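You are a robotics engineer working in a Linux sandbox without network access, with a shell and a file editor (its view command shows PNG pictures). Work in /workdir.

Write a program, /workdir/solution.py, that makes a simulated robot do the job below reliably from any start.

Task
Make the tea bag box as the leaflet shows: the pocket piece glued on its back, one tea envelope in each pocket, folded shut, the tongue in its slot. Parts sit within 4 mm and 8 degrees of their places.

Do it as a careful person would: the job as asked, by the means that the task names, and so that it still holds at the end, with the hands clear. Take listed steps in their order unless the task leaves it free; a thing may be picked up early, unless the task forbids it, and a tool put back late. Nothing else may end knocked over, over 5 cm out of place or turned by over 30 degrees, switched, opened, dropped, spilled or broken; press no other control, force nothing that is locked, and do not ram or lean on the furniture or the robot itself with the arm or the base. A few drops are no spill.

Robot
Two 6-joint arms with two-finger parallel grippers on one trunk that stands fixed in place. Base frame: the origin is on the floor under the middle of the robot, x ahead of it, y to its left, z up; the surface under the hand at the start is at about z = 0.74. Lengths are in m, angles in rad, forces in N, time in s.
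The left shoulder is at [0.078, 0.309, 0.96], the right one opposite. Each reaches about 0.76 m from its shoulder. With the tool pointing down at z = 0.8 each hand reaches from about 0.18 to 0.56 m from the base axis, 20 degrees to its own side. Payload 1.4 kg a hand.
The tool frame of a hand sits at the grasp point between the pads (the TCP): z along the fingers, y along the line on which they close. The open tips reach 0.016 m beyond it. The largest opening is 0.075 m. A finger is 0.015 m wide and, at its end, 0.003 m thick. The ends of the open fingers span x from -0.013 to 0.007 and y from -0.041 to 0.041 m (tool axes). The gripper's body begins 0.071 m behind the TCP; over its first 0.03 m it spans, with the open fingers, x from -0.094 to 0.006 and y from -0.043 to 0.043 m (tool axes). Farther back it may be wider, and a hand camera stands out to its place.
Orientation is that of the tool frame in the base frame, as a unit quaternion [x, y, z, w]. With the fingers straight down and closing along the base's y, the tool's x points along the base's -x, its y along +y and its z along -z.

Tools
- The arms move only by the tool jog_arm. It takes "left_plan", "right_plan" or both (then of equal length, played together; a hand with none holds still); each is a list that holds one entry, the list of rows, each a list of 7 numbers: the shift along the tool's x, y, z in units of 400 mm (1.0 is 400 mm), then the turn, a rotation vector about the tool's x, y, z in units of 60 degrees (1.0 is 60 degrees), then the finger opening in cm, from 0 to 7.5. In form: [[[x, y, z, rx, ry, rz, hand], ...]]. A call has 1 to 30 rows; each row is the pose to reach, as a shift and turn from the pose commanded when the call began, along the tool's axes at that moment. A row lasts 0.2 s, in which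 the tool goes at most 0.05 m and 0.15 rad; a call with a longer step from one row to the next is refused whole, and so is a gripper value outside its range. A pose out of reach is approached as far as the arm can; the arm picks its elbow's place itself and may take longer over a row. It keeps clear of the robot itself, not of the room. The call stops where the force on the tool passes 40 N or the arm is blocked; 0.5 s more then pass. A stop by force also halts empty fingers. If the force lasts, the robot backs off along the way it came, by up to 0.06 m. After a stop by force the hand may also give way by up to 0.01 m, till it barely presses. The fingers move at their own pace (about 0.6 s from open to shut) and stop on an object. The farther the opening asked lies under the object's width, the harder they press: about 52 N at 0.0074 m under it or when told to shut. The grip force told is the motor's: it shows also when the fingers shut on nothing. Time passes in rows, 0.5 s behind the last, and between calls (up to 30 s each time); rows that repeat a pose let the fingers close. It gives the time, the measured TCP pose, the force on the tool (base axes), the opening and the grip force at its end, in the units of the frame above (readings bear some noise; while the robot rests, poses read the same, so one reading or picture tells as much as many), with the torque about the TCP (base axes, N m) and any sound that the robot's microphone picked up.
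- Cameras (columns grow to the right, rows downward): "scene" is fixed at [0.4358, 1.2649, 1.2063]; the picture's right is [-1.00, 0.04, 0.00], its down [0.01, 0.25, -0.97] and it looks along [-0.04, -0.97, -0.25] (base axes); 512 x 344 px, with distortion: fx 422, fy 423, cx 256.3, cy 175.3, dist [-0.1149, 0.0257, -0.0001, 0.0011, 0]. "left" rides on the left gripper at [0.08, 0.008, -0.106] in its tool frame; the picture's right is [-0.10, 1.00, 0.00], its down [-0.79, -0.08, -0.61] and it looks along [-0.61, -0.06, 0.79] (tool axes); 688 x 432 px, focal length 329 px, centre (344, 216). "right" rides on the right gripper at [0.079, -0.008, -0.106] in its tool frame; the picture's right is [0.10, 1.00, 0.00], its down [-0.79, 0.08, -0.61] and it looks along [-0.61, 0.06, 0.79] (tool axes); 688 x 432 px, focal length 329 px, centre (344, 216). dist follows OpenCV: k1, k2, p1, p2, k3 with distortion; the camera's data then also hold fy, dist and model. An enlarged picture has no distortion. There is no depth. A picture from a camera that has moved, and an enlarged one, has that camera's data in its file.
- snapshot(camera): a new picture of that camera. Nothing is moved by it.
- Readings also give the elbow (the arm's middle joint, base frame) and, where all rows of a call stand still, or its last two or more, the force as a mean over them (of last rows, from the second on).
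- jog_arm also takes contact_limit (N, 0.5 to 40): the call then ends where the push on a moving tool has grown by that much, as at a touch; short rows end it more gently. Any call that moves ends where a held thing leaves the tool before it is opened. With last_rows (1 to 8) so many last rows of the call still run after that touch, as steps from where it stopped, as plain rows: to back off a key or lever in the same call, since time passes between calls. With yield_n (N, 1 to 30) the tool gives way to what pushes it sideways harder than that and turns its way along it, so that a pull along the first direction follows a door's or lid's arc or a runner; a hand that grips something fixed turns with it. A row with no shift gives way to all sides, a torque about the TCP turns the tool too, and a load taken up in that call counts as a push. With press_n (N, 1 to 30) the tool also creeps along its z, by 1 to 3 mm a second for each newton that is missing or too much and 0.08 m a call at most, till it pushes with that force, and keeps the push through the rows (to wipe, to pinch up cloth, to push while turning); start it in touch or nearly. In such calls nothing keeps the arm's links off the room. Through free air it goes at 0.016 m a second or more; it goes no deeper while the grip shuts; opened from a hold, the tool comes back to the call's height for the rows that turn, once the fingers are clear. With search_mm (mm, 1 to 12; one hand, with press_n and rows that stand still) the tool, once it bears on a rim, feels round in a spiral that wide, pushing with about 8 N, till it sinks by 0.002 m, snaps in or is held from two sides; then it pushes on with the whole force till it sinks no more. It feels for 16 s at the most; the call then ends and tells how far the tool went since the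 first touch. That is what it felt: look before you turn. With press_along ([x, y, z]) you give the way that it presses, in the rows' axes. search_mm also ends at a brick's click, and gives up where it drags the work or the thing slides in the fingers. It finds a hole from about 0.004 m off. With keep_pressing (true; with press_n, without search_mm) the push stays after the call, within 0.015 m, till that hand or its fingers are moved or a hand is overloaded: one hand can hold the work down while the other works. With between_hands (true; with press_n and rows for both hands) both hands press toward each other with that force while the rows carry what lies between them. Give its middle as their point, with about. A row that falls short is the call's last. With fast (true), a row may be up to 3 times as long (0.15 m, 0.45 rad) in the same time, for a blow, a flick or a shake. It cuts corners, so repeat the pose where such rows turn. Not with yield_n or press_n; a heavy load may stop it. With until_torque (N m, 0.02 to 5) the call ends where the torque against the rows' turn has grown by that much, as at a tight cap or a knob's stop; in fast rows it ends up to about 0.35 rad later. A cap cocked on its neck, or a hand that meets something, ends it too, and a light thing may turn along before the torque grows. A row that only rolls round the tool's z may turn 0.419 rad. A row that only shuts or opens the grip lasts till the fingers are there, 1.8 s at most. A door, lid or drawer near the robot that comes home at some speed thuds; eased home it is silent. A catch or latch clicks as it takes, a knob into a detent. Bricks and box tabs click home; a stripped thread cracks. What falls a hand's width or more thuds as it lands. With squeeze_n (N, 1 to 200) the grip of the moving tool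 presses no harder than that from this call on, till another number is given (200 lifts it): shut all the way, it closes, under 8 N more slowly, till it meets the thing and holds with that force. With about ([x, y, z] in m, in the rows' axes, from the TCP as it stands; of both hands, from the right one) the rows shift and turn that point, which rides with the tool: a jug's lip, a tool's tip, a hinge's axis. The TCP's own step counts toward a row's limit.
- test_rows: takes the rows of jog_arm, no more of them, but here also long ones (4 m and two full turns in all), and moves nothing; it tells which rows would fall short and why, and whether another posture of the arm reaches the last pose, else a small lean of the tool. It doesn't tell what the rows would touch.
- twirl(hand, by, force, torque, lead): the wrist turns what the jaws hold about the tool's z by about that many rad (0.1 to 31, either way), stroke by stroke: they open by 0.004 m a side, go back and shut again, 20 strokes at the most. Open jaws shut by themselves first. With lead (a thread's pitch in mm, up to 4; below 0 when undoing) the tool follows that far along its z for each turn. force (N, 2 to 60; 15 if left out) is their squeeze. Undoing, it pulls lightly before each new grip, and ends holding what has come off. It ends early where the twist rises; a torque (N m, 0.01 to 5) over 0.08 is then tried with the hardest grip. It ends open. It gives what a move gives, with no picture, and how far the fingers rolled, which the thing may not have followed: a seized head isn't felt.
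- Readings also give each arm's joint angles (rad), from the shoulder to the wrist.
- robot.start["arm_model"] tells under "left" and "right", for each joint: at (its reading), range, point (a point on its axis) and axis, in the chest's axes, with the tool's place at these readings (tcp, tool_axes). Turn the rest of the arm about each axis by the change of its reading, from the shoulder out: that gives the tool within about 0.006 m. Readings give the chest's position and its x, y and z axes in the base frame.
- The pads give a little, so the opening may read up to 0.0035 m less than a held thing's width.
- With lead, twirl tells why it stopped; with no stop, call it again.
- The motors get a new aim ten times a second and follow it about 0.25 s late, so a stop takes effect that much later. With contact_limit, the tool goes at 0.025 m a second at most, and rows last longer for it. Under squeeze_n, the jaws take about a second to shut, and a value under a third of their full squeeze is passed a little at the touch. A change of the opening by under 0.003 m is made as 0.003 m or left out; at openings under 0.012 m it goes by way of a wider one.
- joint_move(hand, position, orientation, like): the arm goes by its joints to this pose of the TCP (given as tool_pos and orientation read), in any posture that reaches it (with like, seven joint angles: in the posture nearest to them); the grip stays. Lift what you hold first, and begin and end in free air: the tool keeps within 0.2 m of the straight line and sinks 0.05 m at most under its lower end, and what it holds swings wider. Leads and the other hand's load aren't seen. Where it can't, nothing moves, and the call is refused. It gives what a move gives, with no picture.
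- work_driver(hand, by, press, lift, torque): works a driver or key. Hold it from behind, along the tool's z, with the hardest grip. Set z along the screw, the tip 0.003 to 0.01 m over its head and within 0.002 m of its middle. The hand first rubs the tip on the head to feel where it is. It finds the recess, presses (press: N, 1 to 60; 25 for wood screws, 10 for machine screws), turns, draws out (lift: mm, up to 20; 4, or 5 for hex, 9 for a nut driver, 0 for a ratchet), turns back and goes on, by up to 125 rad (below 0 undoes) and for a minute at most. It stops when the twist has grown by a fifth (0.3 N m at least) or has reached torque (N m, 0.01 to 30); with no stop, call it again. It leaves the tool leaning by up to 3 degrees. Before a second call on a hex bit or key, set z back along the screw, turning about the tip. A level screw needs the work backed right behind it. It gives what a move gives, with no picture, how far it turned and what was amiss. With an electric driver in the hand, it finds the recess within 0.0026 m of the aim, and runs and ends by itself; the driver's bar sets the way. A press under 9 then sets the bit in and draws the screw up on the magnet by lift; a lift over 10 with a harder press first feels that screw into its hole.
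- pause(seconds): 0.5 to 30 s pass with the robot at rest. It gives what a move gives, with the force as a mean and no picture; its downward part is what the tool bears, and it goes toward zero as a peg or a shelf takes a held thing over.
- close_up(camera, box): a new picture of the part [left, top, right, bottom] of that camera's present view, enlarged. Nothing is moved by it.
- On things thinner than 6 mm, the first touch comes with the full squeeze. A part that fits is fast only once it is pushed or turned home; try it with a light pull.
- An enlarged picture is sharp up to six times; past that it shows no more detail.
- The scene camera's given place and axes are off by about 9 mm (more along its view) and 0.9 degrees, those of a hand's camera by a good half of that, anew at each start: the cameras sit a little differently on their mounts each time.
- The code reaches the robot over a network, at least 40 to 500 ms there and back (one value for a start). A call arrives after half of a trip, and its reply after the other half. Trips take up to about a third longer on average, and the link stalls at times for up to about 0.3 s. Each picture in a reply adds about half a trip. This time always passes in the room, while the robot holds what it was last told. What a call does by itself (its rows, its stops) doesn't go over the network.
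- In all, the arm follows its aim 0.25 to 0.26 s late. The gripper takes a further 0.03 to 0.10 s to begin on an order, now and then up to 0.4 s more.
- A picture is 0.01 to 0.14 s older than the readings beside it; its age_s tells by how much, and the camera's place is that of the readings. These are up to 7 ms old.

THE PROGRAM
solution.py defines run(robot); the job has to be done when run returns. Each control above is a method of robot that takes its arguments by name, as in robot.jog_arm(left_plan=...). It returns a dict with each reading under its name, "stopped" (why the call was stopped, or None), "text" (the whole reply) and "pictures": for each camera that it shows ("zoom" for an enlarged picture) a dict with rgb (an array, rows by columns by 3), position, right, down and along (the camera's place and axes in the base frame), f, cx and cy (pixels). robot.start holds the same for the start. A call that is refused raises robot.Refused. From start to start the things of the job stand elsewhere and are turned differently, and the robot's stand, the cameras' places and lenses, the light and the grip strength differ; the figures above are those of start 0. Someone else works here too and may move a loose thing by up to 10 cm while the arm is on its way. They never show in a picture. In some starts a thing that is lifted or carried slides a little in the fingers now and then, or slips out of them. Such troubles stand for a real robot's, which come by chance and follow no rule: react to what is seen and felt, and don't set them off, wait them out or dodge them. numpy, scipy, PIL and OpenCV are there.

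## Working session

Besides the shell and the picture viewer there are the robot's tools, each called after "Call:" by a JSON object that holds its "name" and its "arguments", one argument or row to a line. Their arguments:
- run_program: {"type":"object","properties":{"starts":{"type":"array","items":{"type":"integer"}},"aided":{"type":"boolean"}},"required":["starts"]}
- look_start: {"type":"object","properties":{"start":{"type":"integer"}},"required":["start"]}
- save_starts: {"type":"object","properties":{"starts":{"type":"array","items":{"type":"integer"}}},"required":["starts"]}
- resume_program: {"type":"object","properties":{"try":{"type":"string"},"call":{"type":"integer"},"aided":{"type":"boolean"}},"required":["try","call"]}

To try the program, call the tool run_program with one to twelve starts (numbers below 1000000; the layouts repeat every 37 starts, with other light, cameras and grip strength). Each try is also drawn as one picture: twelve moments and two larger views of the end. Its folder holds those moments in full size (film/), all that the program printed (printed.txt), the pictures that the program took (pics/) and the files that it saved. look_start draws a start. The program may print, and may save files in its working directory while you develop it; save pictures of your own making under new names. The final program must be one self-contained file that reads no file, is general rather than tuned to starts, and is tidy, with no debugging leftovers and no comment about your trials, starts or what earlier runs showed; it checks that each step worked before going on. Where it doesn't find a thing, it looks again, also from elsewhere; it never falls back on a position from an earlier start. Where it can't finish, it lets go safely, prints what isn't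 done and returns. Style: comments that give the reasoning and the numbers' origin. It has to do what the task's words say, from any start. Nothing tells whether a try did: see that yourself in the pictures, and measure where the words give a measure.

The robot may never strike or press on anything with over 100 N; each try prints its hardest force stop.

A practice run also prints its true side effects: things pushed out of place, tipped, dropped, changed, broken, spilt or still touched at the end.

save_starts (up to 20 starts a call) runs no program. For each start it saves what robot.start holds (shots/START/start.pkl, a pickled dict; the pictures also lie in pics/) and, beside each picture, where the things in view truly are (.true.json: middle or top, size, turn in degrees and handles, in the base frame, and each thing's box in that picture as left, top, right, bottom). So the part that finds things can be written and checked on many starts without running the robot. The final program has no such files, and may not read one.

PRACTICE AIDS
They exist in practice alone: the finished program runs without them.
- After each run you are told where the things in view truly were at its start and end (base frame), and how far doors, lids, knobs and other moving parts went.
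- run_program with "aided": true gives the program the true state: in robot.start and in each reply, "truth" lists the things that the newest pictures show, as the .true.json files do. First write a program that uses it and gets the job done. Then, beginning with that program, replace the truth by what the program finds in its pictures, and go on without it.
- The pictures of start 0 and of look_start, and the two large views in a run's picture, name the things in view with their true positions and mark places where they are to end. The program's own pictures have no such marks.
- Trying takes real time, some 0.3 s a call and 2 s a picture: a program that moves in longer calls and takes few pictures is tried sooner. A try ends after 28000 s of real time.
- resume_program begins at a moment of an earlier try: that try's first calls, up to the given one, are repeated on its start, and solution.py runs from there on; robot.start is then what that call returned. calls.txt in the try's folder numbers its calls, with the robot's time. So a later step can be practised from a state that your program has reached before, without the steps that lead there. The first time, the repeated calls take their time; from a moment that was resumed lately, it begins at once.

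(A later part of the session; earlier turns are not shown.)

```bash
cd /workdir && ls && wc -l src/*.py && cat m1.py devkit.py build.py
```

```text
build.py
dev0.py
devkit.py
dry.py
exp
kin.py
m1.py
mont.py
pics
runs
shots
solution.py
src
start0
t1.py
t10.py
t11.py
t12.py
t2.py
t3.py
t4.py
t5.py
t6.py
t7.py
t8.py
t9.py
vis0.py
  136 src/a_geom.py
  110 src/b_shapes.py
  237 src/c_eyes.py
  154 src/d_arm.py
   77 src/e_room.py
  217 src/f_survey.py
  931 total
def main(job):
    job.survey(); note(tr('box','piece','glue','envelope'))
    for a in (job.right,job.left):
        job.calibrate(a); note(job.where['box'],tr('box'))
    ck(job,'cal')

# ---------------- DEV HARNESS ----------------
import pickle,base64,zlib,traceback,sys
np.set_printoptions(precision=2,suppress=True,linewidth=200)
_out=open('out.txt','w'); _R=[None]
def note(*a):
    r=_R[0]; print('#%d t%.0f'%(r.n,r.t),*[(' '.join(str(x).split()) if isinstance(x,np.ndarray) else round(float(x),4) if isinstance(x,(float,np.floating)) else x) for x in a],file=_out,flush=True)
class Log:
    def __init__(s,robot,n=0):
        s.r=robot; s.start=robot.start; s.Refused=robot.Refused; s.log=[]; s.n=n; s.t=robot.start.get('time',0); s.truth=robot.start.get('truth'); s.pics=0
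    def __getattr__(s,name):
        def f(**kw):
            s.n+=1; r=getattr(s.r,name)(**kw); s.t=r.get('time',s.t)
            if r.get('truth'): s.truth=r['truth']
            ex=[l for l in r['text'].split('\n') if not l.startswith(('time','left','right','chest','taken','stops so far')) and 'times; it has' not in l]
            if ex: note('   !!',ex)
            s.log.append((s.n,name,kw,{k:v for k,v in r.items() if k not in('pictures','text')})); return r
        return f
def things():
    T=_R[0].truth or []; return T['things'] if isinstance(T,dict) else T
def tr(*names):
    return ' '.join(t['name'].split()[-1]+'='+(str(t['now']) if 'now' in t else '%s/%s/%s'%(np.array(t['centre'])*1000,t.get('yaw'),t.get('tilt'))) for t in things() if any(t['name'].endswith(n) for n in names))
HING=('box','bottom','front','top','flap','tongue')
def enc(o):
    if isinstance(o,Pose): return ('POSE',o.p,o.R)
    if isinstance(o,dict): return {k:enc(v) for k,v in o.items()}
    if isinstance(o,(list,tuple)): return type(o)(enc(v) for v in o)
    return o
def dec(o):
    if isinstance(o,tuple) and len(o)==3 and isinstance(o[0],str) and o[0]=='POSE': return Pose(o[1],o[2])
    if isinstance(o,dict): return {k:dec(v) for k,v in o.items()}
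    if isinstance(o,(list,tuple)): return type(o)(dec(v) for v in o)
    return o
def armstate(a): return enc({k:v for k,v in vars(a).items() if k not in('robot','chain')})
def ck(job,tag):
    st=dict(n=_R[0].n,t=_R[0].t,model=job.model_,arms={h:armstate(a) for h,a in job.arms.items()},blocks=enc(job.room.blocks),
            job=enc({k:v for k,v in vars(job).items() if k not in('robot','arms','left','right','room','model_')}))
    pickle.dump(st,open(f'ck_{tag}.pkl','wb')); note('== checkpoint',tag)
def restore(cls,robot,st):
    job=cls.__new__(cls); job.robot=robot; job.arms={}; job.model_=st['model']
    for h in('left','right'):
        a=job.arms[h]=Arm.__new__(Arm); a.robot=robot; a.chain=Chain(st['model'],h); vars(a).update(dec(st['arms'][h]))
    job.left,job.right=job.arms['left'],job.arms['right']; job.room=Room(job.arms); job.room.blocks=dec(st['blocks']); vars(job).update(dec(st['job'])); return job
_views=[]
_vinit=View.__init__
def _vi(s,arm,picture):
    _vinit(s,arm,picture); _views.append(dict(n=_R[0].n,hand=arm.hand,arm=armstate(arm),pos=list(picture['position']),truth=_R[0].truth))
if 'OFFLINE' not in globals(): View.__init__=_vi
def scene(tag,p,w=70):
    robot=_R[0]; c=JOB[0].model_['scene']; d=np.array(p)-c['position']; z=d@c['along']; W,H=c['size']
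    u=c['cx']+c['f']*(d@c['right'])/z; v=c['cy']+c['f']*(d@c['down'])/z; hh=w*H/W
    u=np.clip(u,w,W-w); v=np.clip(v,hh,H-hh)
    robot.close_up(camera='scene',box=[int(u-w),int(v-hh),int(u+w),int(v+hh)]); note(tag,tr(*HING))
JOB=[None]
def run(robot):
    cls=globals().get('Job',Bench)
    if CHECKPOINT:
        st=pickle.loads(zlib.decompress(base64.b64decode(CHECKPOINT))); robot=_R[0]=Log(robot,st['n']); robot.t=st['t']; job=restore(cls,robot,st)
    else:
        robot=_R[0]=Log(robot); job=cls(robot); c=robot.start['pictures']['scene']
        job.model_={k:robot.start[k] for k in('arm_model','chest position','chest axes')}
        job.model_['scene']={**{k:v for k,v in c.items() if k!='rgb'},'size':c['rgb'].shape[1::-1]}
    JOB[0]=job
    try: main(job)
    except Exception: note('CRASH',traceback.format_exc())
    finally: note('end cpu',time.process_time()); pickle.dump({'model':job.model_,'log':robot.log,'views':_views},open('log.pkl','wb'))
# build.py main.py [run tag]: dev build -> solution.py ; build.py final -> the deliverable
import sys,glob,re,base64,zlib,pickle
src=''.join(open(f).read() for f in sorted(glob.glob('/workdir/src/[a-y]_*.py')))
if sys.argv[1]=='final':
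    out=''.join(l for l in (src+open('/workdir/src/z_run.py').read()).splitlines(True) if not l.rstrip().endswith('# DEV'))
else:
    c=''
    if len(sys.argv)>2:
        d=glob.glob(f'/workdir/runs/{sys.argv[2]}*')[0]; raw=open(f'{d}/ck_{sys.argv[3]}.pkl','rb').read(); c=base64.b64encode(zlib.compress(raw)).decode(); print('resume',d.split('/')[-1],'call',pickle.loads(raw)['n'])
    out=src+open('/workdir/devkit.py').read()+f'CHECKPOINT={c!r}\n'+open(sys.argv[1]).read()
compile(out,'solution.py','exec'); open('/workdir/solution.py','w').write(out)
```

```bash
cd /workdir && cat src/a_geom.py src/b_shapes.py src/c_eyes.py
```

```text
import time

import cv2
import numpy as np
from scipy.ndimage import gaussian_filter1d, map_coordinates
from scipy.optimize import least_squares
from scipy.spatial.transform import Rotation

MM = 0.001
X, Y, Z = np.eye(3)


def vec(*mm):
    """A vector in metres from millimetres."""
    return np.array(mm, float) * MM


def unit(v):
    return np.asarray(v, float) / np.linalg.norm(v)


def turn(v):
    """The rotation matrix of a rotation vector (Rodrigues)."""
    return cv2.Rodrigues(np.asarray(v, float))[0]


def about(axis, degrees):
    return turn(unit(axis) * np.radians(degrees))


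def rotvec(R):
    return Rotation.from_matrix(R).as_rotvec()


def wrap(degrees):
    return (degrees + 180.0) % 360.0 - 180.0


def heading(v):
    return np.degrees(np.arctan2(v[1], v[0]))


class Pose:
    """A rigid placement. pose @ pose chains them, pose @ points maps points."""

    def __init__(self, p=(0, 0, 0), R=None):
        self.p = np.array(p, float)
        self.R = np.eye(3) if R is None else np.array(R, float)

    def __matmul__(self, other):
        if isinstance(other, Pose):
            return Pose(self.R @ other.p + self.p, self.R @ other.R)
        return np.asarray(other) @ self.R.T + self.p

    def inv(self):
        return Pose(-self.R.T @ self.p, self.R.T)

    def shifted(self, d):
        return Pose(self.p + d, self.R)

    def nudged(self, x):
        """Shifted by x[:3] and turned by x[3:] about its own origin, both in the outer axes."""
        return Pose(self.p + x[:3], turn(x[3:6]) @ self.R)

    def minus(self, other):
        return np.r_[self.p - other.p, rotvec(self.R @ other.R.T)]

    @property
    def yaw(self):
        return heading(self.R[:, 0])

    def __repr__(self):
        return f"({np.round(self.p / MM, 1)} mm, {np.round(np.degrees(rotvec(self.R)), 1)} deg)"


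def pointing(yaw, pitch=0.0, roll=0.0):
    """Tool axes: fingers down and the camera behind them for one who faces along yaw; pitch
    swings the fingertips forward, roll swings them to the left."""
    return about(Z, yaw) @ about(Y, -pitch) @ about(X, roll) @ np.diag([-1.0, 1.0, -1.0])


class Chain:
    """An arm's kinematics, from robot.start["arm_model"]. The third of its seven joints is fixed."""
    MOVING = [0, 1, 3, 4, 5, 6]

    def __init__(self, start, hand):
        model = start["arm_model"][hand]
        chest = Pose(start["chest position"], np.array(start["chest axes"]).T)
        self.at = np.array(model["at"])[self.MOVING]
        self.limits = np.array(model["range"])[self.MOVING]
        self.points = chest @ np.array(model["point"])[self.MOVING]
        self.axes = np.array([unit(chest.R @ model["axis"][j]) for j in self.MOVING])
        u, _, vt = np.linalg.svd(np.array(model["tool_axes"]).T)
        self.tool = chest @ Pose(model["tcp"], u @ vt)
        # With the elbow and the wrist's yaw at a right angle and all else at zero, the upper arm
        # stands up and the hand points ahead: the link lengths for the inverse are read off there.
        tool, points, axes = self.forward([0, 0, np.pi / 2, 0, np.pi / 2, 0], True)
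        self.base = points[0]
        self.signs = np.sign([axes[0, 2], axes[4, 2], axes[5, 0]])
        wrist = np.array([points[4, 0], self.base[1], points[3, 2]])
        self.wrist_in_tool = tool.inv() @ wrist
        self.shoulder = np.array([points[1, 0] - self.base[0], points[1, 2]])
        self.upper = points[2, 2] - points[1, 2]
        fore = points[3] - points[2]
        self.fore, self.fore_bend = np.hypot(fore[0], fore[2]), np.arctan2(fore[2], fore[0])
        self.hand = wrist[0] - points[3, 0]

    def forward(self, q, with_joints=False):
        link, points, axes = Pose(), [], []
        for point, axis, angle in zip(self.points, self.axes, np.asarray(q) - self.at):
            points.append(link @ point)
            axes.append(link.R @ axis)
            R = turn(axis * angle)
            link = link @ Pose(point - R @ point, R)
        tool = link @ self.tool
        return (tool, np.array(points), np.array(axes)) if with_joints else tool

    def inverse(self, pose):
        """Joint angles (elbow up) and the least room that is left to a joint's limit or to the
        stretched arm, in rad; below zero the pose is out of reach."""
        wrist = pose @ self.wrist_in_tool - self.base
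        swing = np.arctan2(wrist[1], wrist[0])
        R = turn(Z * -swing) @ pose.R
        dip, yaw = np.arctan2(-R[2, 2], R[0, 2]), np.arcsin(np.clip(R[1, 2], -1, 1))
        rest = (turn(Y * dip) @ turn(Z * yaw)).T @ R
        roll = np.arctan2(rest[2, 1], rest[1, 1])
        ahead = np.hypot(wrist[0], wrist[1]) - self.hand * np.cos(dip) - self.shoulder[0]
        up = wrist[2] + self.base[2] + self.hand * np.sin(dip) - self.shoulder[1]
        cos = (ahead ** 2 + up ** 2 - self.upper ** 2 - self.fore ** 2) / (2 * self.upper * self.fore)
        bend = np.arccos(np.clip(cos, -1, 1))
        lean = np.arctan2(ahead, up) - np.arctan2(self.fore * np.sin(bend), self.upper + self.fore * np.cos(bend))
        elbow = bend + self.fore_bend
        q = np.array([swing * self.signs[0], lean, elbow, dip + np.pi / 2 - lean - elbow,
                      np.pi / 2 + yaw * self.signs[1], roll * self.signs[2]])
        stretch = bend - 0.25 if cos < 1 else -0.25 - (cos - 1) * 3
        return q, min(np.min(q - self.limits[:, 0]), np.min(self.limits[:, 1] - q), stretch)


# ------------------------------------------------------------------------------------------------
# The things of the job. All sizes are in mm, measured on the parts with the hand cameras.
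#
# The box's frame lies on the inside of the back panel, in its middle: u (x) runs along the blank
# toward the front panel, v (y) across it, w (z) up. The pocket piece has the same frame when it is
# in its place. An envelope's frame is in its middle, with x toward the edge that goes in first.
# ------------------------------------------------------------------------------------------------
TABLE = 0.74
CARD = 1.5
LEDGES = ((-7.5, 0.8), (-7.5, 10.1), (-1.5, 19.0))    # u where each pocket's floor begins, w of it
MOUTHS = (-7.5, -1.5, 4.7)                            # u where each pocket's roof begins
ORDER = ("green", "yellow", "purple")                 # the leaflet's steps 3 to 5, lowest pocket first


class Shape:
    """A thing as a set of flat faces; points are in metres."""

    def __init__(self, faces):
        self.points = np.concatenate(faces) * MM
        self.faces = np.split(np.arange(len(self.points)), np.cumsum([len(f) for f in faces])[:-1])
        self.edges = np.concatenate([np.c_[f, np.roll(f, -1)] for f in self.faces])


def prism(outline, low, high):
    """The faces of a plane outline drawn up from one height to another."""
    a, b = (np.c_[outline, np.full(len(outline), h)] for h in (low, high))
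    return [a, b] + [np.array([a[i - 1], a[i], b[i], b[i - 1]]) for i in range(len(a))]


def oblong(u0, u1, v):
    return np.array([(u0, -v), (u1, -v), (u1, v), (u0, v)], float)


def piece_faces():
    """A plate, two pleated side walls, the end wall and three dividers with stepped mouths."""
    faces = prism(oblong(-44.5, 44.5, 39), 0, 0.8)
    pleats = [(34.5 if i % 2 else 31.5, 1.2 + 4.35 * i) for i in range(9)]
    for side in (1, -1):
        for (v0, w0), (v1, w1) in zip(pleats, pleats[1:]):
            faces.append([(-29.4, side * v0, w0), (44, side * v0, w0), (44, side * v1, w1), (-29.4, side * v1, w1)])
    faces.append([(44.3, -33, 0.8), (44.3, 33, 0.8), (44.3, 33, 36), (44.3, -33, 36)])
    return faces + [np.c_[oblong(u, 44, 32), np.full(4, w)] for u, w in zip(MOUTHS, (9.7, 18.6, 27.4))]


def round_faces(profile, sides=20):
    """A turned body from its (radius, height) profile."""
    ring = np.array([(np.cos(a), np.sin(a)) for a in np.arange(sides) * 2 * np.pi / sides])
    rings = [np.c_[ring * r, np.full(sides, h)] for r, h in profile]
    return [rings[0], rings[-1]] + [np.array([a[i - 1], a[i], b[i], b[i - 1]])
                                    for a, b in zip(rings, rings[1:]) for i in range(sides)]


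# The blank's creases: u of each and the way (+u or -u) in which its wing runs on.
BOTTOM, FRONT, TOP, FLAP, TONGUE = range(5)
CREASES = ((46, 1), (84, 1), (-46, -1), (-86, -1), (-116, -1))
FRONT_END, TONGUE_END, SLOT = 173, -124, 145.5
FLAT, SHUT = np.zeros(5), np.full(5, 90.0)
PANELS = (oblong(-46, 46, 40), oblong(46, 84, 40), oblong(84, FRONT_END, 40), oblong(-86, -46, 40),
          np.array([(-86, -40), (-86, 40), (-110, 40), (-116, 34), (-116, -34), (-110, -40)], float),
          np.array([(-116, -13.5), (-116, 13.5), (-121, 13.5), (-124, 10.5), (-124, -10.5), (-121, -13.5)]))


def panel_frames(angles):
    """For the back and the panel behind each crease: where a point of the flat blank goes to."""
    frames = [Pose()]
    for k, ((u, way), angle) in enumerate(zip(CREASES, angles)):
        axis, R = vec(u, 0, -CARD / 2), about(Y, -way * angle)
        frames.append(frames[0 if k in (BOTTOM, TOP) else -1] @ Pose(axis - R @ axis, R))
    return frames


class Box(Shape):
    """The blank, with or without the pocket piece; folded() gives its points at some angles."""

    def __init__(self, with_piece):
        parts = [prism(panel, -CARD, 0) for panel in PANELS]
        if with_piece:
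            parts[0] += piece_faces()
        super().__init__(sum(parts, []))
        self.panel = np.concatenate([np.full(sum(map(len, part)), k) for k, part in enumerate(parts)])

    def folded(self, angles):
        points = self.points.copy()
        for k, frame in enumerate(panel_frames(angles)):
            points[self.panel == k] = frame @ self.points[self.panel == k]
        return points


BLANK, BOX = Box(False), Box(True)
PIECE = Shape(piece_faces())
# An envelope is 68 x 56 x 5 with rounded edges: two slabs stand for the rounding.
ENVELOPE = Shape(prism(oblong(-34, 34, 28), -1, 1) + prism(oblong(-33, 33, 27), -2.5, 2.5))
RACKED = Shape(prism(oblong(-34, 16, 28), -1, 1) + prism(oblong(-33, 16, 27), -2.5, 2.5))   # above the rack's bars
BOARD = Shape(prism(oblong(-150, 150, 60), 0, 8))
# The bottle's frame is at its nozzle; the holder hides all under 30 mm.
BOTTLE = Shape(round_faces([(15, 32), (15, 102), (13, 106), (9, 108)]))


def finger_points(side, opening):
    """Corners of a finger in the tool's frame: a plate that thickens and widens away from its tip."""
    return np.array([(x, side * (opening / MM / 2 + y), z) for x, z, thick in
                     ((7, 16, 3), (-13, 16, 3), (7, -24, 13), (7, -56, 24), (-94, -56, 24))
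                     for y in (0, thick)]) * MM


HAND_BODY = np.array([(x, y, z) for x in (-94, 10) for y in (-50, 50) for z in (-54, -101)]) * MM
# The corner of each fingertip that the hand's camera sees topmost, from the finger's inner face.
APEX = vec(5.0, 0.9, 16.0)


# ------------------------------------------------------------------------------------------------
# Seeing. Each thing is told from the table by a ratio of colours, which shadows and exposure leave
# alone, and is located by fitting its model's outline to the edges of that ratio.
# ------------------------------------------------------------------------------------------------
# A colour is the pair log(R/G), log(B/G), less the table's. Card lies near (0.14, 0.23) and up to
# (0.6, 0.1) in its own shade, the envelopes near (-0.6, -0.1), (0, -0.6) and (0.1, 0.7), and white
# near (-0.3, 0.3). For each: weights that give 1 about halfway from the table, and bounds on the pair.
TINTS = {"card": ((3.7, 3.7), (-0.03, -1), (2, 0.45)), "green": ((-3.0, 0), (-2, -0.45), (0, 0.15)),
         "yellow": ((0, -3.3), (-0.3, -2), (0.2, 0)), "purple": ((0, 2.4), (-0.08, 0.47), (0.45, 2)),
         "white": ((-2.7, 2.7), (-2, 0.1), (-0.1, 1))}


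class View:
    """A hand camera's picture with the joint readings and the finger opening that go with it."""

    def __init__(self, arm, picture):
        self.arm, self.q, self.opening = arm, arm.joints_in(picture), arm.width
        self.rgb = np.asarray(picture["rgb"])
        # Pixel centres are whole numbers here; the camera's data count from the picture's corner.
        self.f, self.centre = picture["f"], np.array([picture["cx"], picture["cy"]]) - 0.5
        self.hidden = np.zeros(self.rgb.shape[:2], np.uint8)
        for part in (finger_points(1, self.opening), finger_points(-1, self.opening), HAND_BODY):
            self.hide(part, arm.mount())
        self.hidden = cv2.dilate(self.hidden, np.ones((5, 5), np.uint8))
        smooth = cv2.GaussianBlur(self.rgb.astype(np.float32), (0, 0), 0.7) + 8
        pairs = np.log(smooth[..., ::2] / smooth[..., 1:2])
        # The table is what lies near (0.28, -0.34); bright pictures are paler, so they are stretched.
        wood = pairs[(np.abs(pairs - (0.32, -0.36)) < (0.12, 0.15)).all(2) & (self.hidden == 0)]
        self.colours = pairs - (np.median(wood, 0) if len(wood) > 5000 else np.float32((0.28, -0.34)))
        self.colours *= 1 + np.clip(smooth[..., 1:2] - 125, 0, 60) / 100

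    @property
    def camera(self):
        return self.arm.camera(self.q)

    def hide(self, points, camera=None):
        """Leave out what lies behind the convex body with these corners."""
        camera = camera or self.camera
        points = points[(camera.inv() @ points)[:, 2] > 0.005]
        if len(points) > 2:
            corners = np.clip(self.pixels(points, camera), -3000, 3000).astype(np.int32)
            cv2.fillConvexPoly(self.hidden, cv2.convexHull(corners), 1)

    def pixels(self, points, camera=None):
        d = (camera or self.camera).inv() @ points
        return self.centre + self.f * d[..., :2] / np.maximum(d[..., 2:], 0.002)

    def rays(self, pixels):
        d = (np.asarray(pixels, float) - self.centre) / self.f
        return np.concatenate([d, np.ones_like(d[..., :1])], -1) @ self.camera.R.T

    def on_level(self, pixels, z):
        """Where the lines of sight through these pixels meet a height."""
        rays, eye = self.rays(pixels), self.camera.p
        return eye + rays * (z - eye[2]) / np.minimum(rays[..., 2:], -0.02)

    def tint(self, colour):
        return self.colours @ np.float32(TINTS[colour][0])

    def mask(self, colour):
        _, low, high = TINTS[colour]
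        within = ((self.colours > low) & (self.colours < high)).all(2)
        return ((self.tint(colour) > 1) & within & (self.hidden == 0) & (self.rgb.max(2) > 25)).astype(np.uint8)

    def shown(self, points):
        """The share of these points that the picture shows."""
        return np.mean(sample(self.hidden, self.pixels(points), 1) == 0)

    def silhouette(self, shape, points, camera=None, scale=1.0):
        corners = (np.clip(self.pixels(points, camera), -3000, 3000) + 0.5) * scale - 0.5
        corners = np.round(corners * 16).astype(np.int32)
        image = np.zeros([round(n * scale) for n in self.hidden.shape], np.uint8)
        for face in shape.faces:
            cv2.fillConvexPoly(image, corners[face], 1, cv2.LINE_8, 4)
        return image

    def outline(self, shape, points, camera):
        """Samples of the model's outline, every 3 px: the edges' ends, the share of the way between
        them, the pixels and the outward normals."""
        ends = shape.edges[np.all((camera.inv() @ points)[shape.edges, 2] > 0.02, axis=1)]
        a, b = self.pixels(points, camera)[ends].transpose(1, 0, 2)
        length = np.linalg.norm(b - a, axis=1)
        counts = np.clip(np.round(length / 3), 0, 300).astype(int)
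        which = np.repeat(np.arange(len(ends)), counts)
        share = (np.arange(len(which)) - np.repeat(np.cumsum(counts) - counts, counts) + 0.5) / counts[which]
        ends, normals = ends[which], (b - a)[which, ::-1] * (1, -1) / length[which, None]
        pixels = self.pixels(along(points, ends, share), camera)
        keep = sample(self.hidden, pixels, 1) == 0
        ends, share, pixels, normals = ends[keep], share[keep], pixels[keep], normals[keep]
        # Drawn three times as large, the silhouette tells to half a pixel which edges bound it.
        drawn = self.silhouette(shape, points, camera, 3.0)
        left, right = (sample(drawn, (pixels + s * normals + 0.5) * 3 - 0.5, 1) for s in (0.5, -0.5))
        keep = np.nonzero(left != right)[0]
        keep = keep[np.unique(np.round(pixels[keep] / 2.5), axis=0, return_index=True)[1]]
        return ends[keep], share[keep], pixels[keep], normals[keep] * np.where(left[keep] > 0, -1, 1)[:, None]

    def edges(self, colour, pixels, normals, reach):
        """How far along each normal the colour falls off most steeply; nan where it doesn't."""
        steps = np.arange(-reach - 3, reach + 3.1, 0.5)
        line = pixels[:, None] + steps[:, None] * normals[:, None]
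        profile = map_coordinates(self.tint(colour), [line[..., 1], line[..., 0]], order=1, mode="nearest")
        fall = -gaussian_filter1d(np.minimum(profile, 2.2), 1.6, axis=1, order=1) * 2
        fall[cv2.dilate(sample(self.hidden, line, 1), np.ones((1, 7), np.uint8)) > 0] = 0
        best = 6 + np.argmax((fall * (1 - 0.5 * (steps / (reach + 3)) ** 2))[:, 6:-6], axis=1)
        a, b, c = (fall[np.arange(len(best)), best + k] for k in (-1, 0, 1))
        offset = steps[best] + np.clip(0.25 * (a - c) / np.minimum(a - 2 * b + c, -1e-9), -0.5, 0.5)
        return np.where((b > 0.15) & (a > 0) & (c > 0), offset, np.nan)

    def fingertips(self):
        """The pixels of the two fingers' apexes (left one first), or None: they are the topmost
        points of the dark fingers, within 22 px of where the camera's given place puts them."""
        red = cv2.resize(self.rgb[..., 0].astype(np.float32), None, fx=4, fy=4, interpolation=cv2.INTER_CUBIC)
        red, tips = cv2.GaussianBlur(red, (0, 0), 2), []
        for side in (-1, 1):
            guess = self.pixels(apex(side, self.opening), self.arm.mount())
            x0, y0 = np.round(4 * (guess - (34, 34))).astype(int)
            patch = red[y0:y0 + 4 * 80, x0:x0 + 4 * 68]
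            dark, light = np.percentile(patch, 2), np.median(patch[:80])
            if light < 1.8 * dark:
                return None
            for _ in range(2):
                _, labels, stats, _ = cv2.connectedComponentsWithStats((patch < (dark + light) / 2).astype(np.uint8))
                rooted = [k for k in np.unique(labels[-1]) if k]
                if not rooted:
                    return None
                rows, columns = np.nonzero(labels == max(rooted, key=lambda k: stats[k, cv2.CC_STAT_AREA]))
                top, middle = rows.min(), columns[rows < rows.min() + 6].mean()
                if top < 16:
                    return None
                # The second pass puts the threshold halfway to what is right beside the tip.
                light = np.median(patch[top - 16:top - 8, max(int(middle) - 8, 0):int(middle) + 8])
            tips.append((np.array([x0 + middle, y0 + top - 0.5]) + 0.5) / 4 - 0.5)
        return np.array(tips)


def apex(side, opening):
    return APEX * (1, side, 1) + Y * side * opening / 2


def along(points, ends, share):
    return points[ends[:, 0]] * (1 - share[:, None]) + points[ends[:, 1]] * share[:, None]


def sample(image, pixels, outside):
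    """The image at the nearest pixels."""
    x, y = np.round(pixels).astype(int).T
    inside = (x >= 0) & (y >= 0) & (x < image.shape[1]) & (y < image.shape[0])
    values = np.where(inside, image[np.clip(y, 0, image.shape[0] - 1), np.clip(x, 0, image.shape[1] - 1)], outside)
    return np.ascontiguousarray(values.T.astype(image.dtype))


def fit(sights, spread, reaches, extra=None, x=None):
    """Fit parameters x (zero at first, with these standard deviations) to outlines in pictures.
    sights lists (view, shape, colour, place), where place(x) gives the shape's points and the
    camera. Edges are sought within each reach (px) in turn. extra(x) may add more residuals.
    Returns x and, for each sight, the share of its outline that has an edge within 1.5 px."""
    spread = np.asarray(spread, float)
    x = np.zeros(len(spread)) if x is None else x
    for reach in reaches:
        matches, totals = [], []
        for view, shape, colour, place in sights:
            ends, share, pixels, normals = view.outline(shape, *place(x))
            offset = view.edges(colour, pixels, normals, reach) if len(ends) else np.zeros(0)
            ok = np.isfinite(offset)
            matches.append((ends[ok], share[ok], pixels[ok] + normals[ok] * offset[ok, None], normals[ok]))
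            totals.append(len(ends))

        def misses(x):
            result = []
            for (view, _, _, place), (ends, share, found, normals) in zip(sights, matches):
                points, camera = place(x)
                result.append(np.sum((view.pixels(along(points, ends, share), camera) - found) * normals, 1))
            return result

        def residuals(x):
            return np.concatenate(misses(x) + [x / spread] + ([extra(x)] if extra else []))

        count, r = sum(len(m[0]) for m in matches), residuals(x)
        slopes = np.array([(residuals(x + step) - r) * 100 for step in np.diag(spread / 100)]).T
        # Least squares on the linear model, reweighted so that stray edges lose their say.
        change, weights = np.zeros(len(x)), np.ones(len(r))
        for scale in np.geomspace(reach, max(0.5, reach / 8), 6):
            weights[:count] = 1 / np.sqrt(1 + ((r + slopes @ change)[:count] / scale) ** 2) / max(1, reach / 4)
            change = np.linalg.lstsq(slopes * weights[:, None], -r * weights, rcond=None)[0]
        x = x + change * spread
    return x, np.array([np.sum(np.abs(m) < 1.5) / max(total, 25) for m, total in zip(misses(x), totals)])


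FINE, ROUGH = (5, 3, 2), (18, 12, 8, 5, 3, 2)
# What is left open for a thing on the table: the arm's own error in height and tilt is small.
ON_TABLE = (0.02, 0.02, 0.0008, 0.005, 0.005, 0.3)
ROUGHLY_ON_TABLE = (0.03, 0.03, 0.004, 0.02, 0.02, 0.3)


def locate(views, shape, colour, pose, spread=ON_TABLE, reaches=ROUGH, points=None):
    """The pose of a rigid thing near the given one, and the share of its outline that fits."""
    points = shape.points if points is None else points
    sights = [(v, shape, colour, lambda x, camera=v.camera: (pose.nudged(x) @ points, camera)) for v in views]
    x, shares = fit(sights, spread, reaches)
    return pose.nudged(x), shares.max()


def search(view, shape, points, mask, stances, turns, allowed):
    """Candidates [(overlap, pose)], best first, for a thing that may be at any allowed place, in one
    of the stances (poses at the right height) and turned in any way. Each blob of the mask is
    compared with the model's silhouette, in a picture of a quarter the size."""
    camera, scale = view.camera, 0.25
    mask, hidden = (cv2.resize(m.astype(np.float32), None, fx=scale, fy=scale, interpolation=cv2.INTER_AREA) > 0.3
                    for m in (mask, view.hidden))
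    count, labels = cv2.connectedComponents(cv2.morphologyEx(mask.astype(np.uint8), cv2.MORPH_CLOSE, np.ones((3, 3), np.uint8)))
    middle, found = (points.min(0) + points.max(0)) / 2, []

    def centre_of(region, z):
        rows, columns = np.nonzero(region)
        return view.on_level((np.array([columns.mean(), rows.mean()]) + 0.5) / scale - 0.5, z)

    for k in range(1, count):
        blob = np.zeros(mask.shape, np.uint8)       # filled, since labels and glue make holes in it
        cv2.fillConvexPoly(blob, cv2.convexHull(cv2.findNonZero((labels == k).astype(np.uint8))), 1)
        blob = (blob > 0) & ~hidden
        for stance in stances if blob.sum() > 15 else []:
            z = (stance @ middle)[2]
            target = centre_of(blob, z)
            for angle in turns if allowed(target) else []:
                pose = Pose(R=about(Z, angle)) @ stance
                pose = pose.shifted(target - pose @ middle)
                for last in (False, False, False, True):
                    drawn = (view.silhouette(shape, pose @ points, camera, scale) > 0) & ~hidden
                    if not drawn.any():
                        break
                    if last:
                        found.append((np.sum(drawn & (mask | blob)) / np.sum(drawn | blob), pose))
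                    else:
                        pose = pose.shifted(target - centre_of(drawn, z))
    return sorted(found, key=lambda entry: -entry[0])
```

```bash
cd /workdir && cat src/d_arm.py src/e_room.py
```

```text
# ------------------------------------------------------------------------------------------------
# The arms. The readings come from the motors, so the true pose is modelled: an offset in each
# joint, some give in the joints that bear the arm's weight, and a shift and turn of the camera on
# its mount. Job.calibrate finds these numbers; all poses outside this class are true poses.
# ------------------------------------------------------------------------------------------------
class Trouble(Exception):
    """A step has not worked, or cannot be done as things stand."""


ERROR_SPREAD = np.r_[[0.04] * 6, [0.05] * 3, [0.005] * 3, [0.008] * 3]      # rad, rad/m, m, rad
# Balls (x, y, z, radius in mm, tool frame) that cover the hand's body, its motor and its camera.
HAND_BALLS = np.array([(x, y, -82, 27) for x in (-70, -44, -16) for y in (-26, 26)]
                      + [(-44, 0, z, 36) for z in (-115, -145, -175)]
                      + [(80, 0, -106, 25), (50, 0, -116, 14), (20, 0, -124, 14)]) * MM


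class Arm:
    def __init__(self, robot, hand):
        self.robot, self.hand, self.chain = robot, hand, Chain(robot.start, hand)
        self.error = np.zeros(len(ERROR_SPREAD))
        self.note(robot.start)
        self.given_mount = self.chain.forward(self.q).inv() @ self.camera_in(robot.start["pictures"][hand])
        self.command = self.q           # the joint angles of the pose last commanded
        self.trim = np.zeros(6)         # what has to be commanded on top to arrive, in the joints
        self.goal = self.pose
        self.opening = 7.5 if self.width > 0.07 else 100 * self.width       # as commanded, cm
        self.load = np.zeros((0, 3))    # points of the held thing, in the tool's frame

    def note(self, reply):
        read = Pose(reply[self.hand + "_tool_pos"], Rotation.from_quat(reply[self.hand + "_orientation"]).as_matrix())
        self.q = self.chain.inverse(read)[0]
        self.width, self.squeeze = reply[self.hand + "_width"], reply[self.hand + "_gripper_force"]
        self.force = np.array(reply[self.hand + "_force"])

    @staticmethod
    def camera_in(picture):
        u, _, vt = np.linalg.svd(np.array([picture["right"], picture["down"], picture["along"]]).T)
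        return Pose(picture["position"], u @ vt)

    def joints_in(self, picture):
        return self.chain.inverse(self.camera_in(picture) @ self.given_mount.inv())[0]

    def offsets(self, q, error):
        """True minus read joint angles. The give grows with the hand's lever about each joint."""
        _, points, axes = self.chain.forward(q, True)
        levers = np.cross(points[5] - points[1:4], axes[1:4])[:, 2]
        return error[:6] + np.r_[0, error[6:9] * (levers - (0.28, 0.22, 0)), 0, 0]

    def tool(self, q, error=None):
        return self.chain.forward(q + self.offsets(q, self.error if error is None else error))

    def mount(self, error=None):
        return self.given_mount.nudged((self.error if error is None else error)[9:])

    def camera(self, q, error=None):
        return self.tool(q, error) @ self.mount(error)

    @property
    def pose(self):
        return self.tool(self.q)

    def joints_for(self, pose):
        """The readings at which the tool truly has this pose."""
        q, room = self.chain.inverse(pose)
        if room < -0.03:
            raise Trouble(f"the {self.hand} hand cannot reach {pose}")
        return q - self.offsets(q, self.error)

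    def room(self, pose):
        """How far (rad) the pose is from the end of the arm's range, whichever way it is read."""
        q, room = self.chain.inverse(pose)
        q = q - self.error[:6]
        return min(room, np.min(q - self.chain.limits[:, 0]), np.min(self.chain.limits[:, 1] - q))

    def balls(self, q, opening=None, fingers=True):
        """Balls (x, y, z, radius) that cover the hand and the forearm at these joint angles."""
        tool, points, _ = self.chain.forward(q + self.error[:6], True)
        local = [HAND_BALLS]
        if fingers:
            half = (self.width if opening is None else opening) / MM / 2
            local += [np.array([(x, side * (half + r * 0.8), z, r) for side in (1, -1) for x, z, r in (
                (-3, 11, 4), (-3, -5, 8), (-22, -8, 8), (-5, -30, 12), (-42, -30, 12), (-5, -50, 14), (-75, -52, 14))]) * MM,
                np.c_[self.load, np.zeros(len(self.load))]]
        local = np.concatenate(local)
        links = [(*points[4], 0.042), (*points[3], 0.045)] + [
            (*(points[3] + (points[2] - points[3]) * s), 0.036) for s in (0.25, 0.5, 0.75, 1)]
        return np.r_[np.c_[tool @ local[:, :3], local[:, 3]], links]

    def play(self, path, **options):
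        """Command these joint angles, one a row. False if the call was stopped."""
        for first in range(0, len(path), 30):
            origin, part = self.chain.forward(self.command).inv(), path[first:first + 30]
            steps = [origin @ self.chain.forward(q) for q in part]
            rows = [[*map(float, step.p / 0.4), *map(float, rotvec(step.R) / np.radians(60)), float(self.opening)]
                    for step in steps]
            reply = self.robot.jog_arm(**{self.hand + "_plan": [rows]}, **options)
            self.note(reply)
            if reply["stopped"]:
                self.command, self.goal = self.q, self.pose
                return False
            self.command = part[-1]
        return True

    def through(self, joints, step=0.03, **options):
        """Pass through these joint readings, in rows of at most step and 0.12 rad (the limit is 0.15)."""
        path, low, high = [self.command], self.chain.limits[:, 0] + 0.005, self.chain.limits[:, 1] - 0.005
        for q in joints:
            a, b = path[-1], np.clip(q + self.trim, low, high)
            poses = [self.chain.forward(a + (b - a) * s) for s in np.linspace(0, 1, 6)]
            moves = np.array([n.minus(p) for p, n in zip(poses, poses[1:])]) * 5
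            rows = int(max(np.linalg.norm(moves[:, :3], axis=1).max() / step,
                           np.linalg.norm(moves[:, 3:], axis=1).max() / 0.12)) + 1
            path += [a + (b - a) * (i + 1) / rows for i in range(rows)]
        self.goal = self.tool(joints[-1])
        return self.play(path[1:], **options)

    def go(self, *poses, step=0.02, **options):
        """Straight lines from the last goal through these poses. False if the call was stopped."""
        joints, at = [], self.goal
        for pose in poses:
            d = pose.minus(at)
            count = int(max(np.linalg.norm(d[:3]) / step, np.linalg.norm(d[3:]) / 0.1) * 1.05) + 1
            joints += [self.joints_for(at.nudged(d * (i + 1) / count)) for i in range(count)]
            at = pose
        done = self.through(joints, step * 1.5, **options)
        if done:
            self.goal = poses[-1]
        return done

    def settle(self, within=0.0005, tries=5):
        """The joints' friction leaves the tool off its goal: add what is missing to the command."""
        goal = self.goal
        for _ in range(tries):
            miss = goal.minus(self.pose)
            if np.linalg.norm(miss[:3]) < within and np.linalg.norm(miss[3:]) < within * 20:
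                break
            self.trim = np.clip(self.trim + 0.8 * (self.joints_for(goal) - self.q), -0.08, 0.08)
            if not self.go(goal):
                break

    def fingers(self, cm, **options):
        """Set the opening and wait until the fingers have stopped."""
        self.opening = cm
        for _ in range(8):
            before = self.width
            self.play([self.command] * 2, **options)
            if abs(self.width - cm / 100) < 0.0012 or (abs(self.width - before) < 0.0003 and self.squeeze > 1.5):
                break

    def look(self):
        """A picture, taken with the arm at rest."""
        return View(self, self.robot.snapshot(camera=self.hand)["pictures"][self.hand])


# ------------------------------------------------------------------------------------------------
# The room. The robot does not keep clear of it by itself, so each thing is kept as a block.
# ------------------------------------------------------------------------------------------------
def block(pose, points):
    """The block round some points of a frame: (pose of its middle, half sizes)."""
    low, high = np.min(points, 0), np.max(points, 0)
    return pose @ Pose((low + high) / 2), (high - low) / 2


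class Room:
    def __init__(self, arms):
        self.arms = arms
        # The plate that the arms stand on, as the cameras show it.
        self.blocks = {"plate": block(Pose(), [(-0.3, -0.45, 0.7), (0.16, 0.45, 0.87)])}

    def gap(self, balls, without=(), beside=None):
        """The least distance from these balls to the table, the blocks and another set of balls."""
        gaps = [] if "table" in without else [balls[:, 2] - TABLE - balls[:, 3]]
        for name, (pose, half) in self.blocks.items():
            if name not in without:
                out = np.abs(pose.inv() @ balls[:, :3]) - half
                gaps.append(np.linalg.norm(np.maximum(out, 0), axis=1) + np.minimum(out.max(1), 0) - balls[:, 3])
        if beside is not None:
            apart = np.linalg.norm(balls[:, None, :3] - beside[:, :3], axis=2) - beside[:, 3]
            gaps.append(apart.min(1) - balls[:, 3])
        return np.min(gaps)

    def other(self, arm):
        return self.arms["left" if arm.hand == "right" else "right"]

    def ease(self, arm, poses, without=(), opening=None, fingers=True, beside=None):
        """How comfortably the arm takes all these poses: 1 stands for 0.1 rad left in every joint
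        and 15 mm round the hand, and below 0 a pose is out of reach or touches something."""
        least = min(arm.room(pose) for pose in poses) / 0.1
        for pose in poses if least > 0 else []:
            balls = arm.balls(arm.joints_for(pose), opening, fingers)
            least = min(least, self.gap(balls, without, beside) / 0.015)
        return least

    def travel(self, arm, pose, step=0.035):
        """Take the arm by its joints to a pose; it rises at either end as far as it must to keep clear."""
        other = self.other(arm)
        beside, ends = other.balls(other.q), (arm.joints_for(arm.goal), arm.joints_for(pose))
        opening = max(arm.width, arm.opening / 100)

        def gap(q):
            return self.gap(arm.balls(q, opening), beside=beside)

        def raised(q, height):
            """Straight up, and as far back toward the arm's base as its reach asks for."""
            at = arm.tool(q)
            for back in (0, 0.03, 0.06, 0.1, 0.15, 0.2):
                above = at.shifted(Z * height + unit((arm.chain.base - at.p) * (1, 1, 0)) * back)
                if arm.room(above) > 0.02:
                    return [arm.joints_for(above)]
            return [np.clip(q - np.array([0, 3, 0, 0, 0, 0]) * height, *arm.chain.limits.T)]

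        wanted, best = min(0.02, gap(ends[0]) - 0.002, gap(ends[1]) - 0.002), (-np.inf, None)
        heights = (0, 0.03, 0.07, 0.12, 0.18)
        for up, down in sorted(((a, b) for a in heights for b in heights), key=sum):
            way = [ends[0], *(raised(ends[0], up) if up else []), *(raised(ends[1], down) if down else []), ends[1]]
            path = [a + (b - a) * s for a, b in zip(way, way[1:])
                    for s in np.linspace(0, 1, int(np.abs(b - a).max() / 0.06) + 3)]
            # Away from the ends a full 20 mm is asked for, since things may not be quite where they seem.
            tips = np.array([arm.chain.forward(q).p for q in path])
            away = np.minimum(*(np.linalg.norm(tips - tips[k], axis=1) for k in (0, -1)))
            spare = min(gap(q) - min(0.02, wanted + max(0, d - 0.02) / 4) for q, d in zip(path, away))
            best = max(best, (spare, way), key=lambda entry: entry[0])
            if spare >= 0:
                break
        if best[0] < -0.012:
            raise Trouble(f"no clear way for the {arm.hand} hand")
        if not arm.through(best[1][1:], step):
            raise Trouble(f"the {arm.hand} hand was stopped on its way")
        arm.goal = pose
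```

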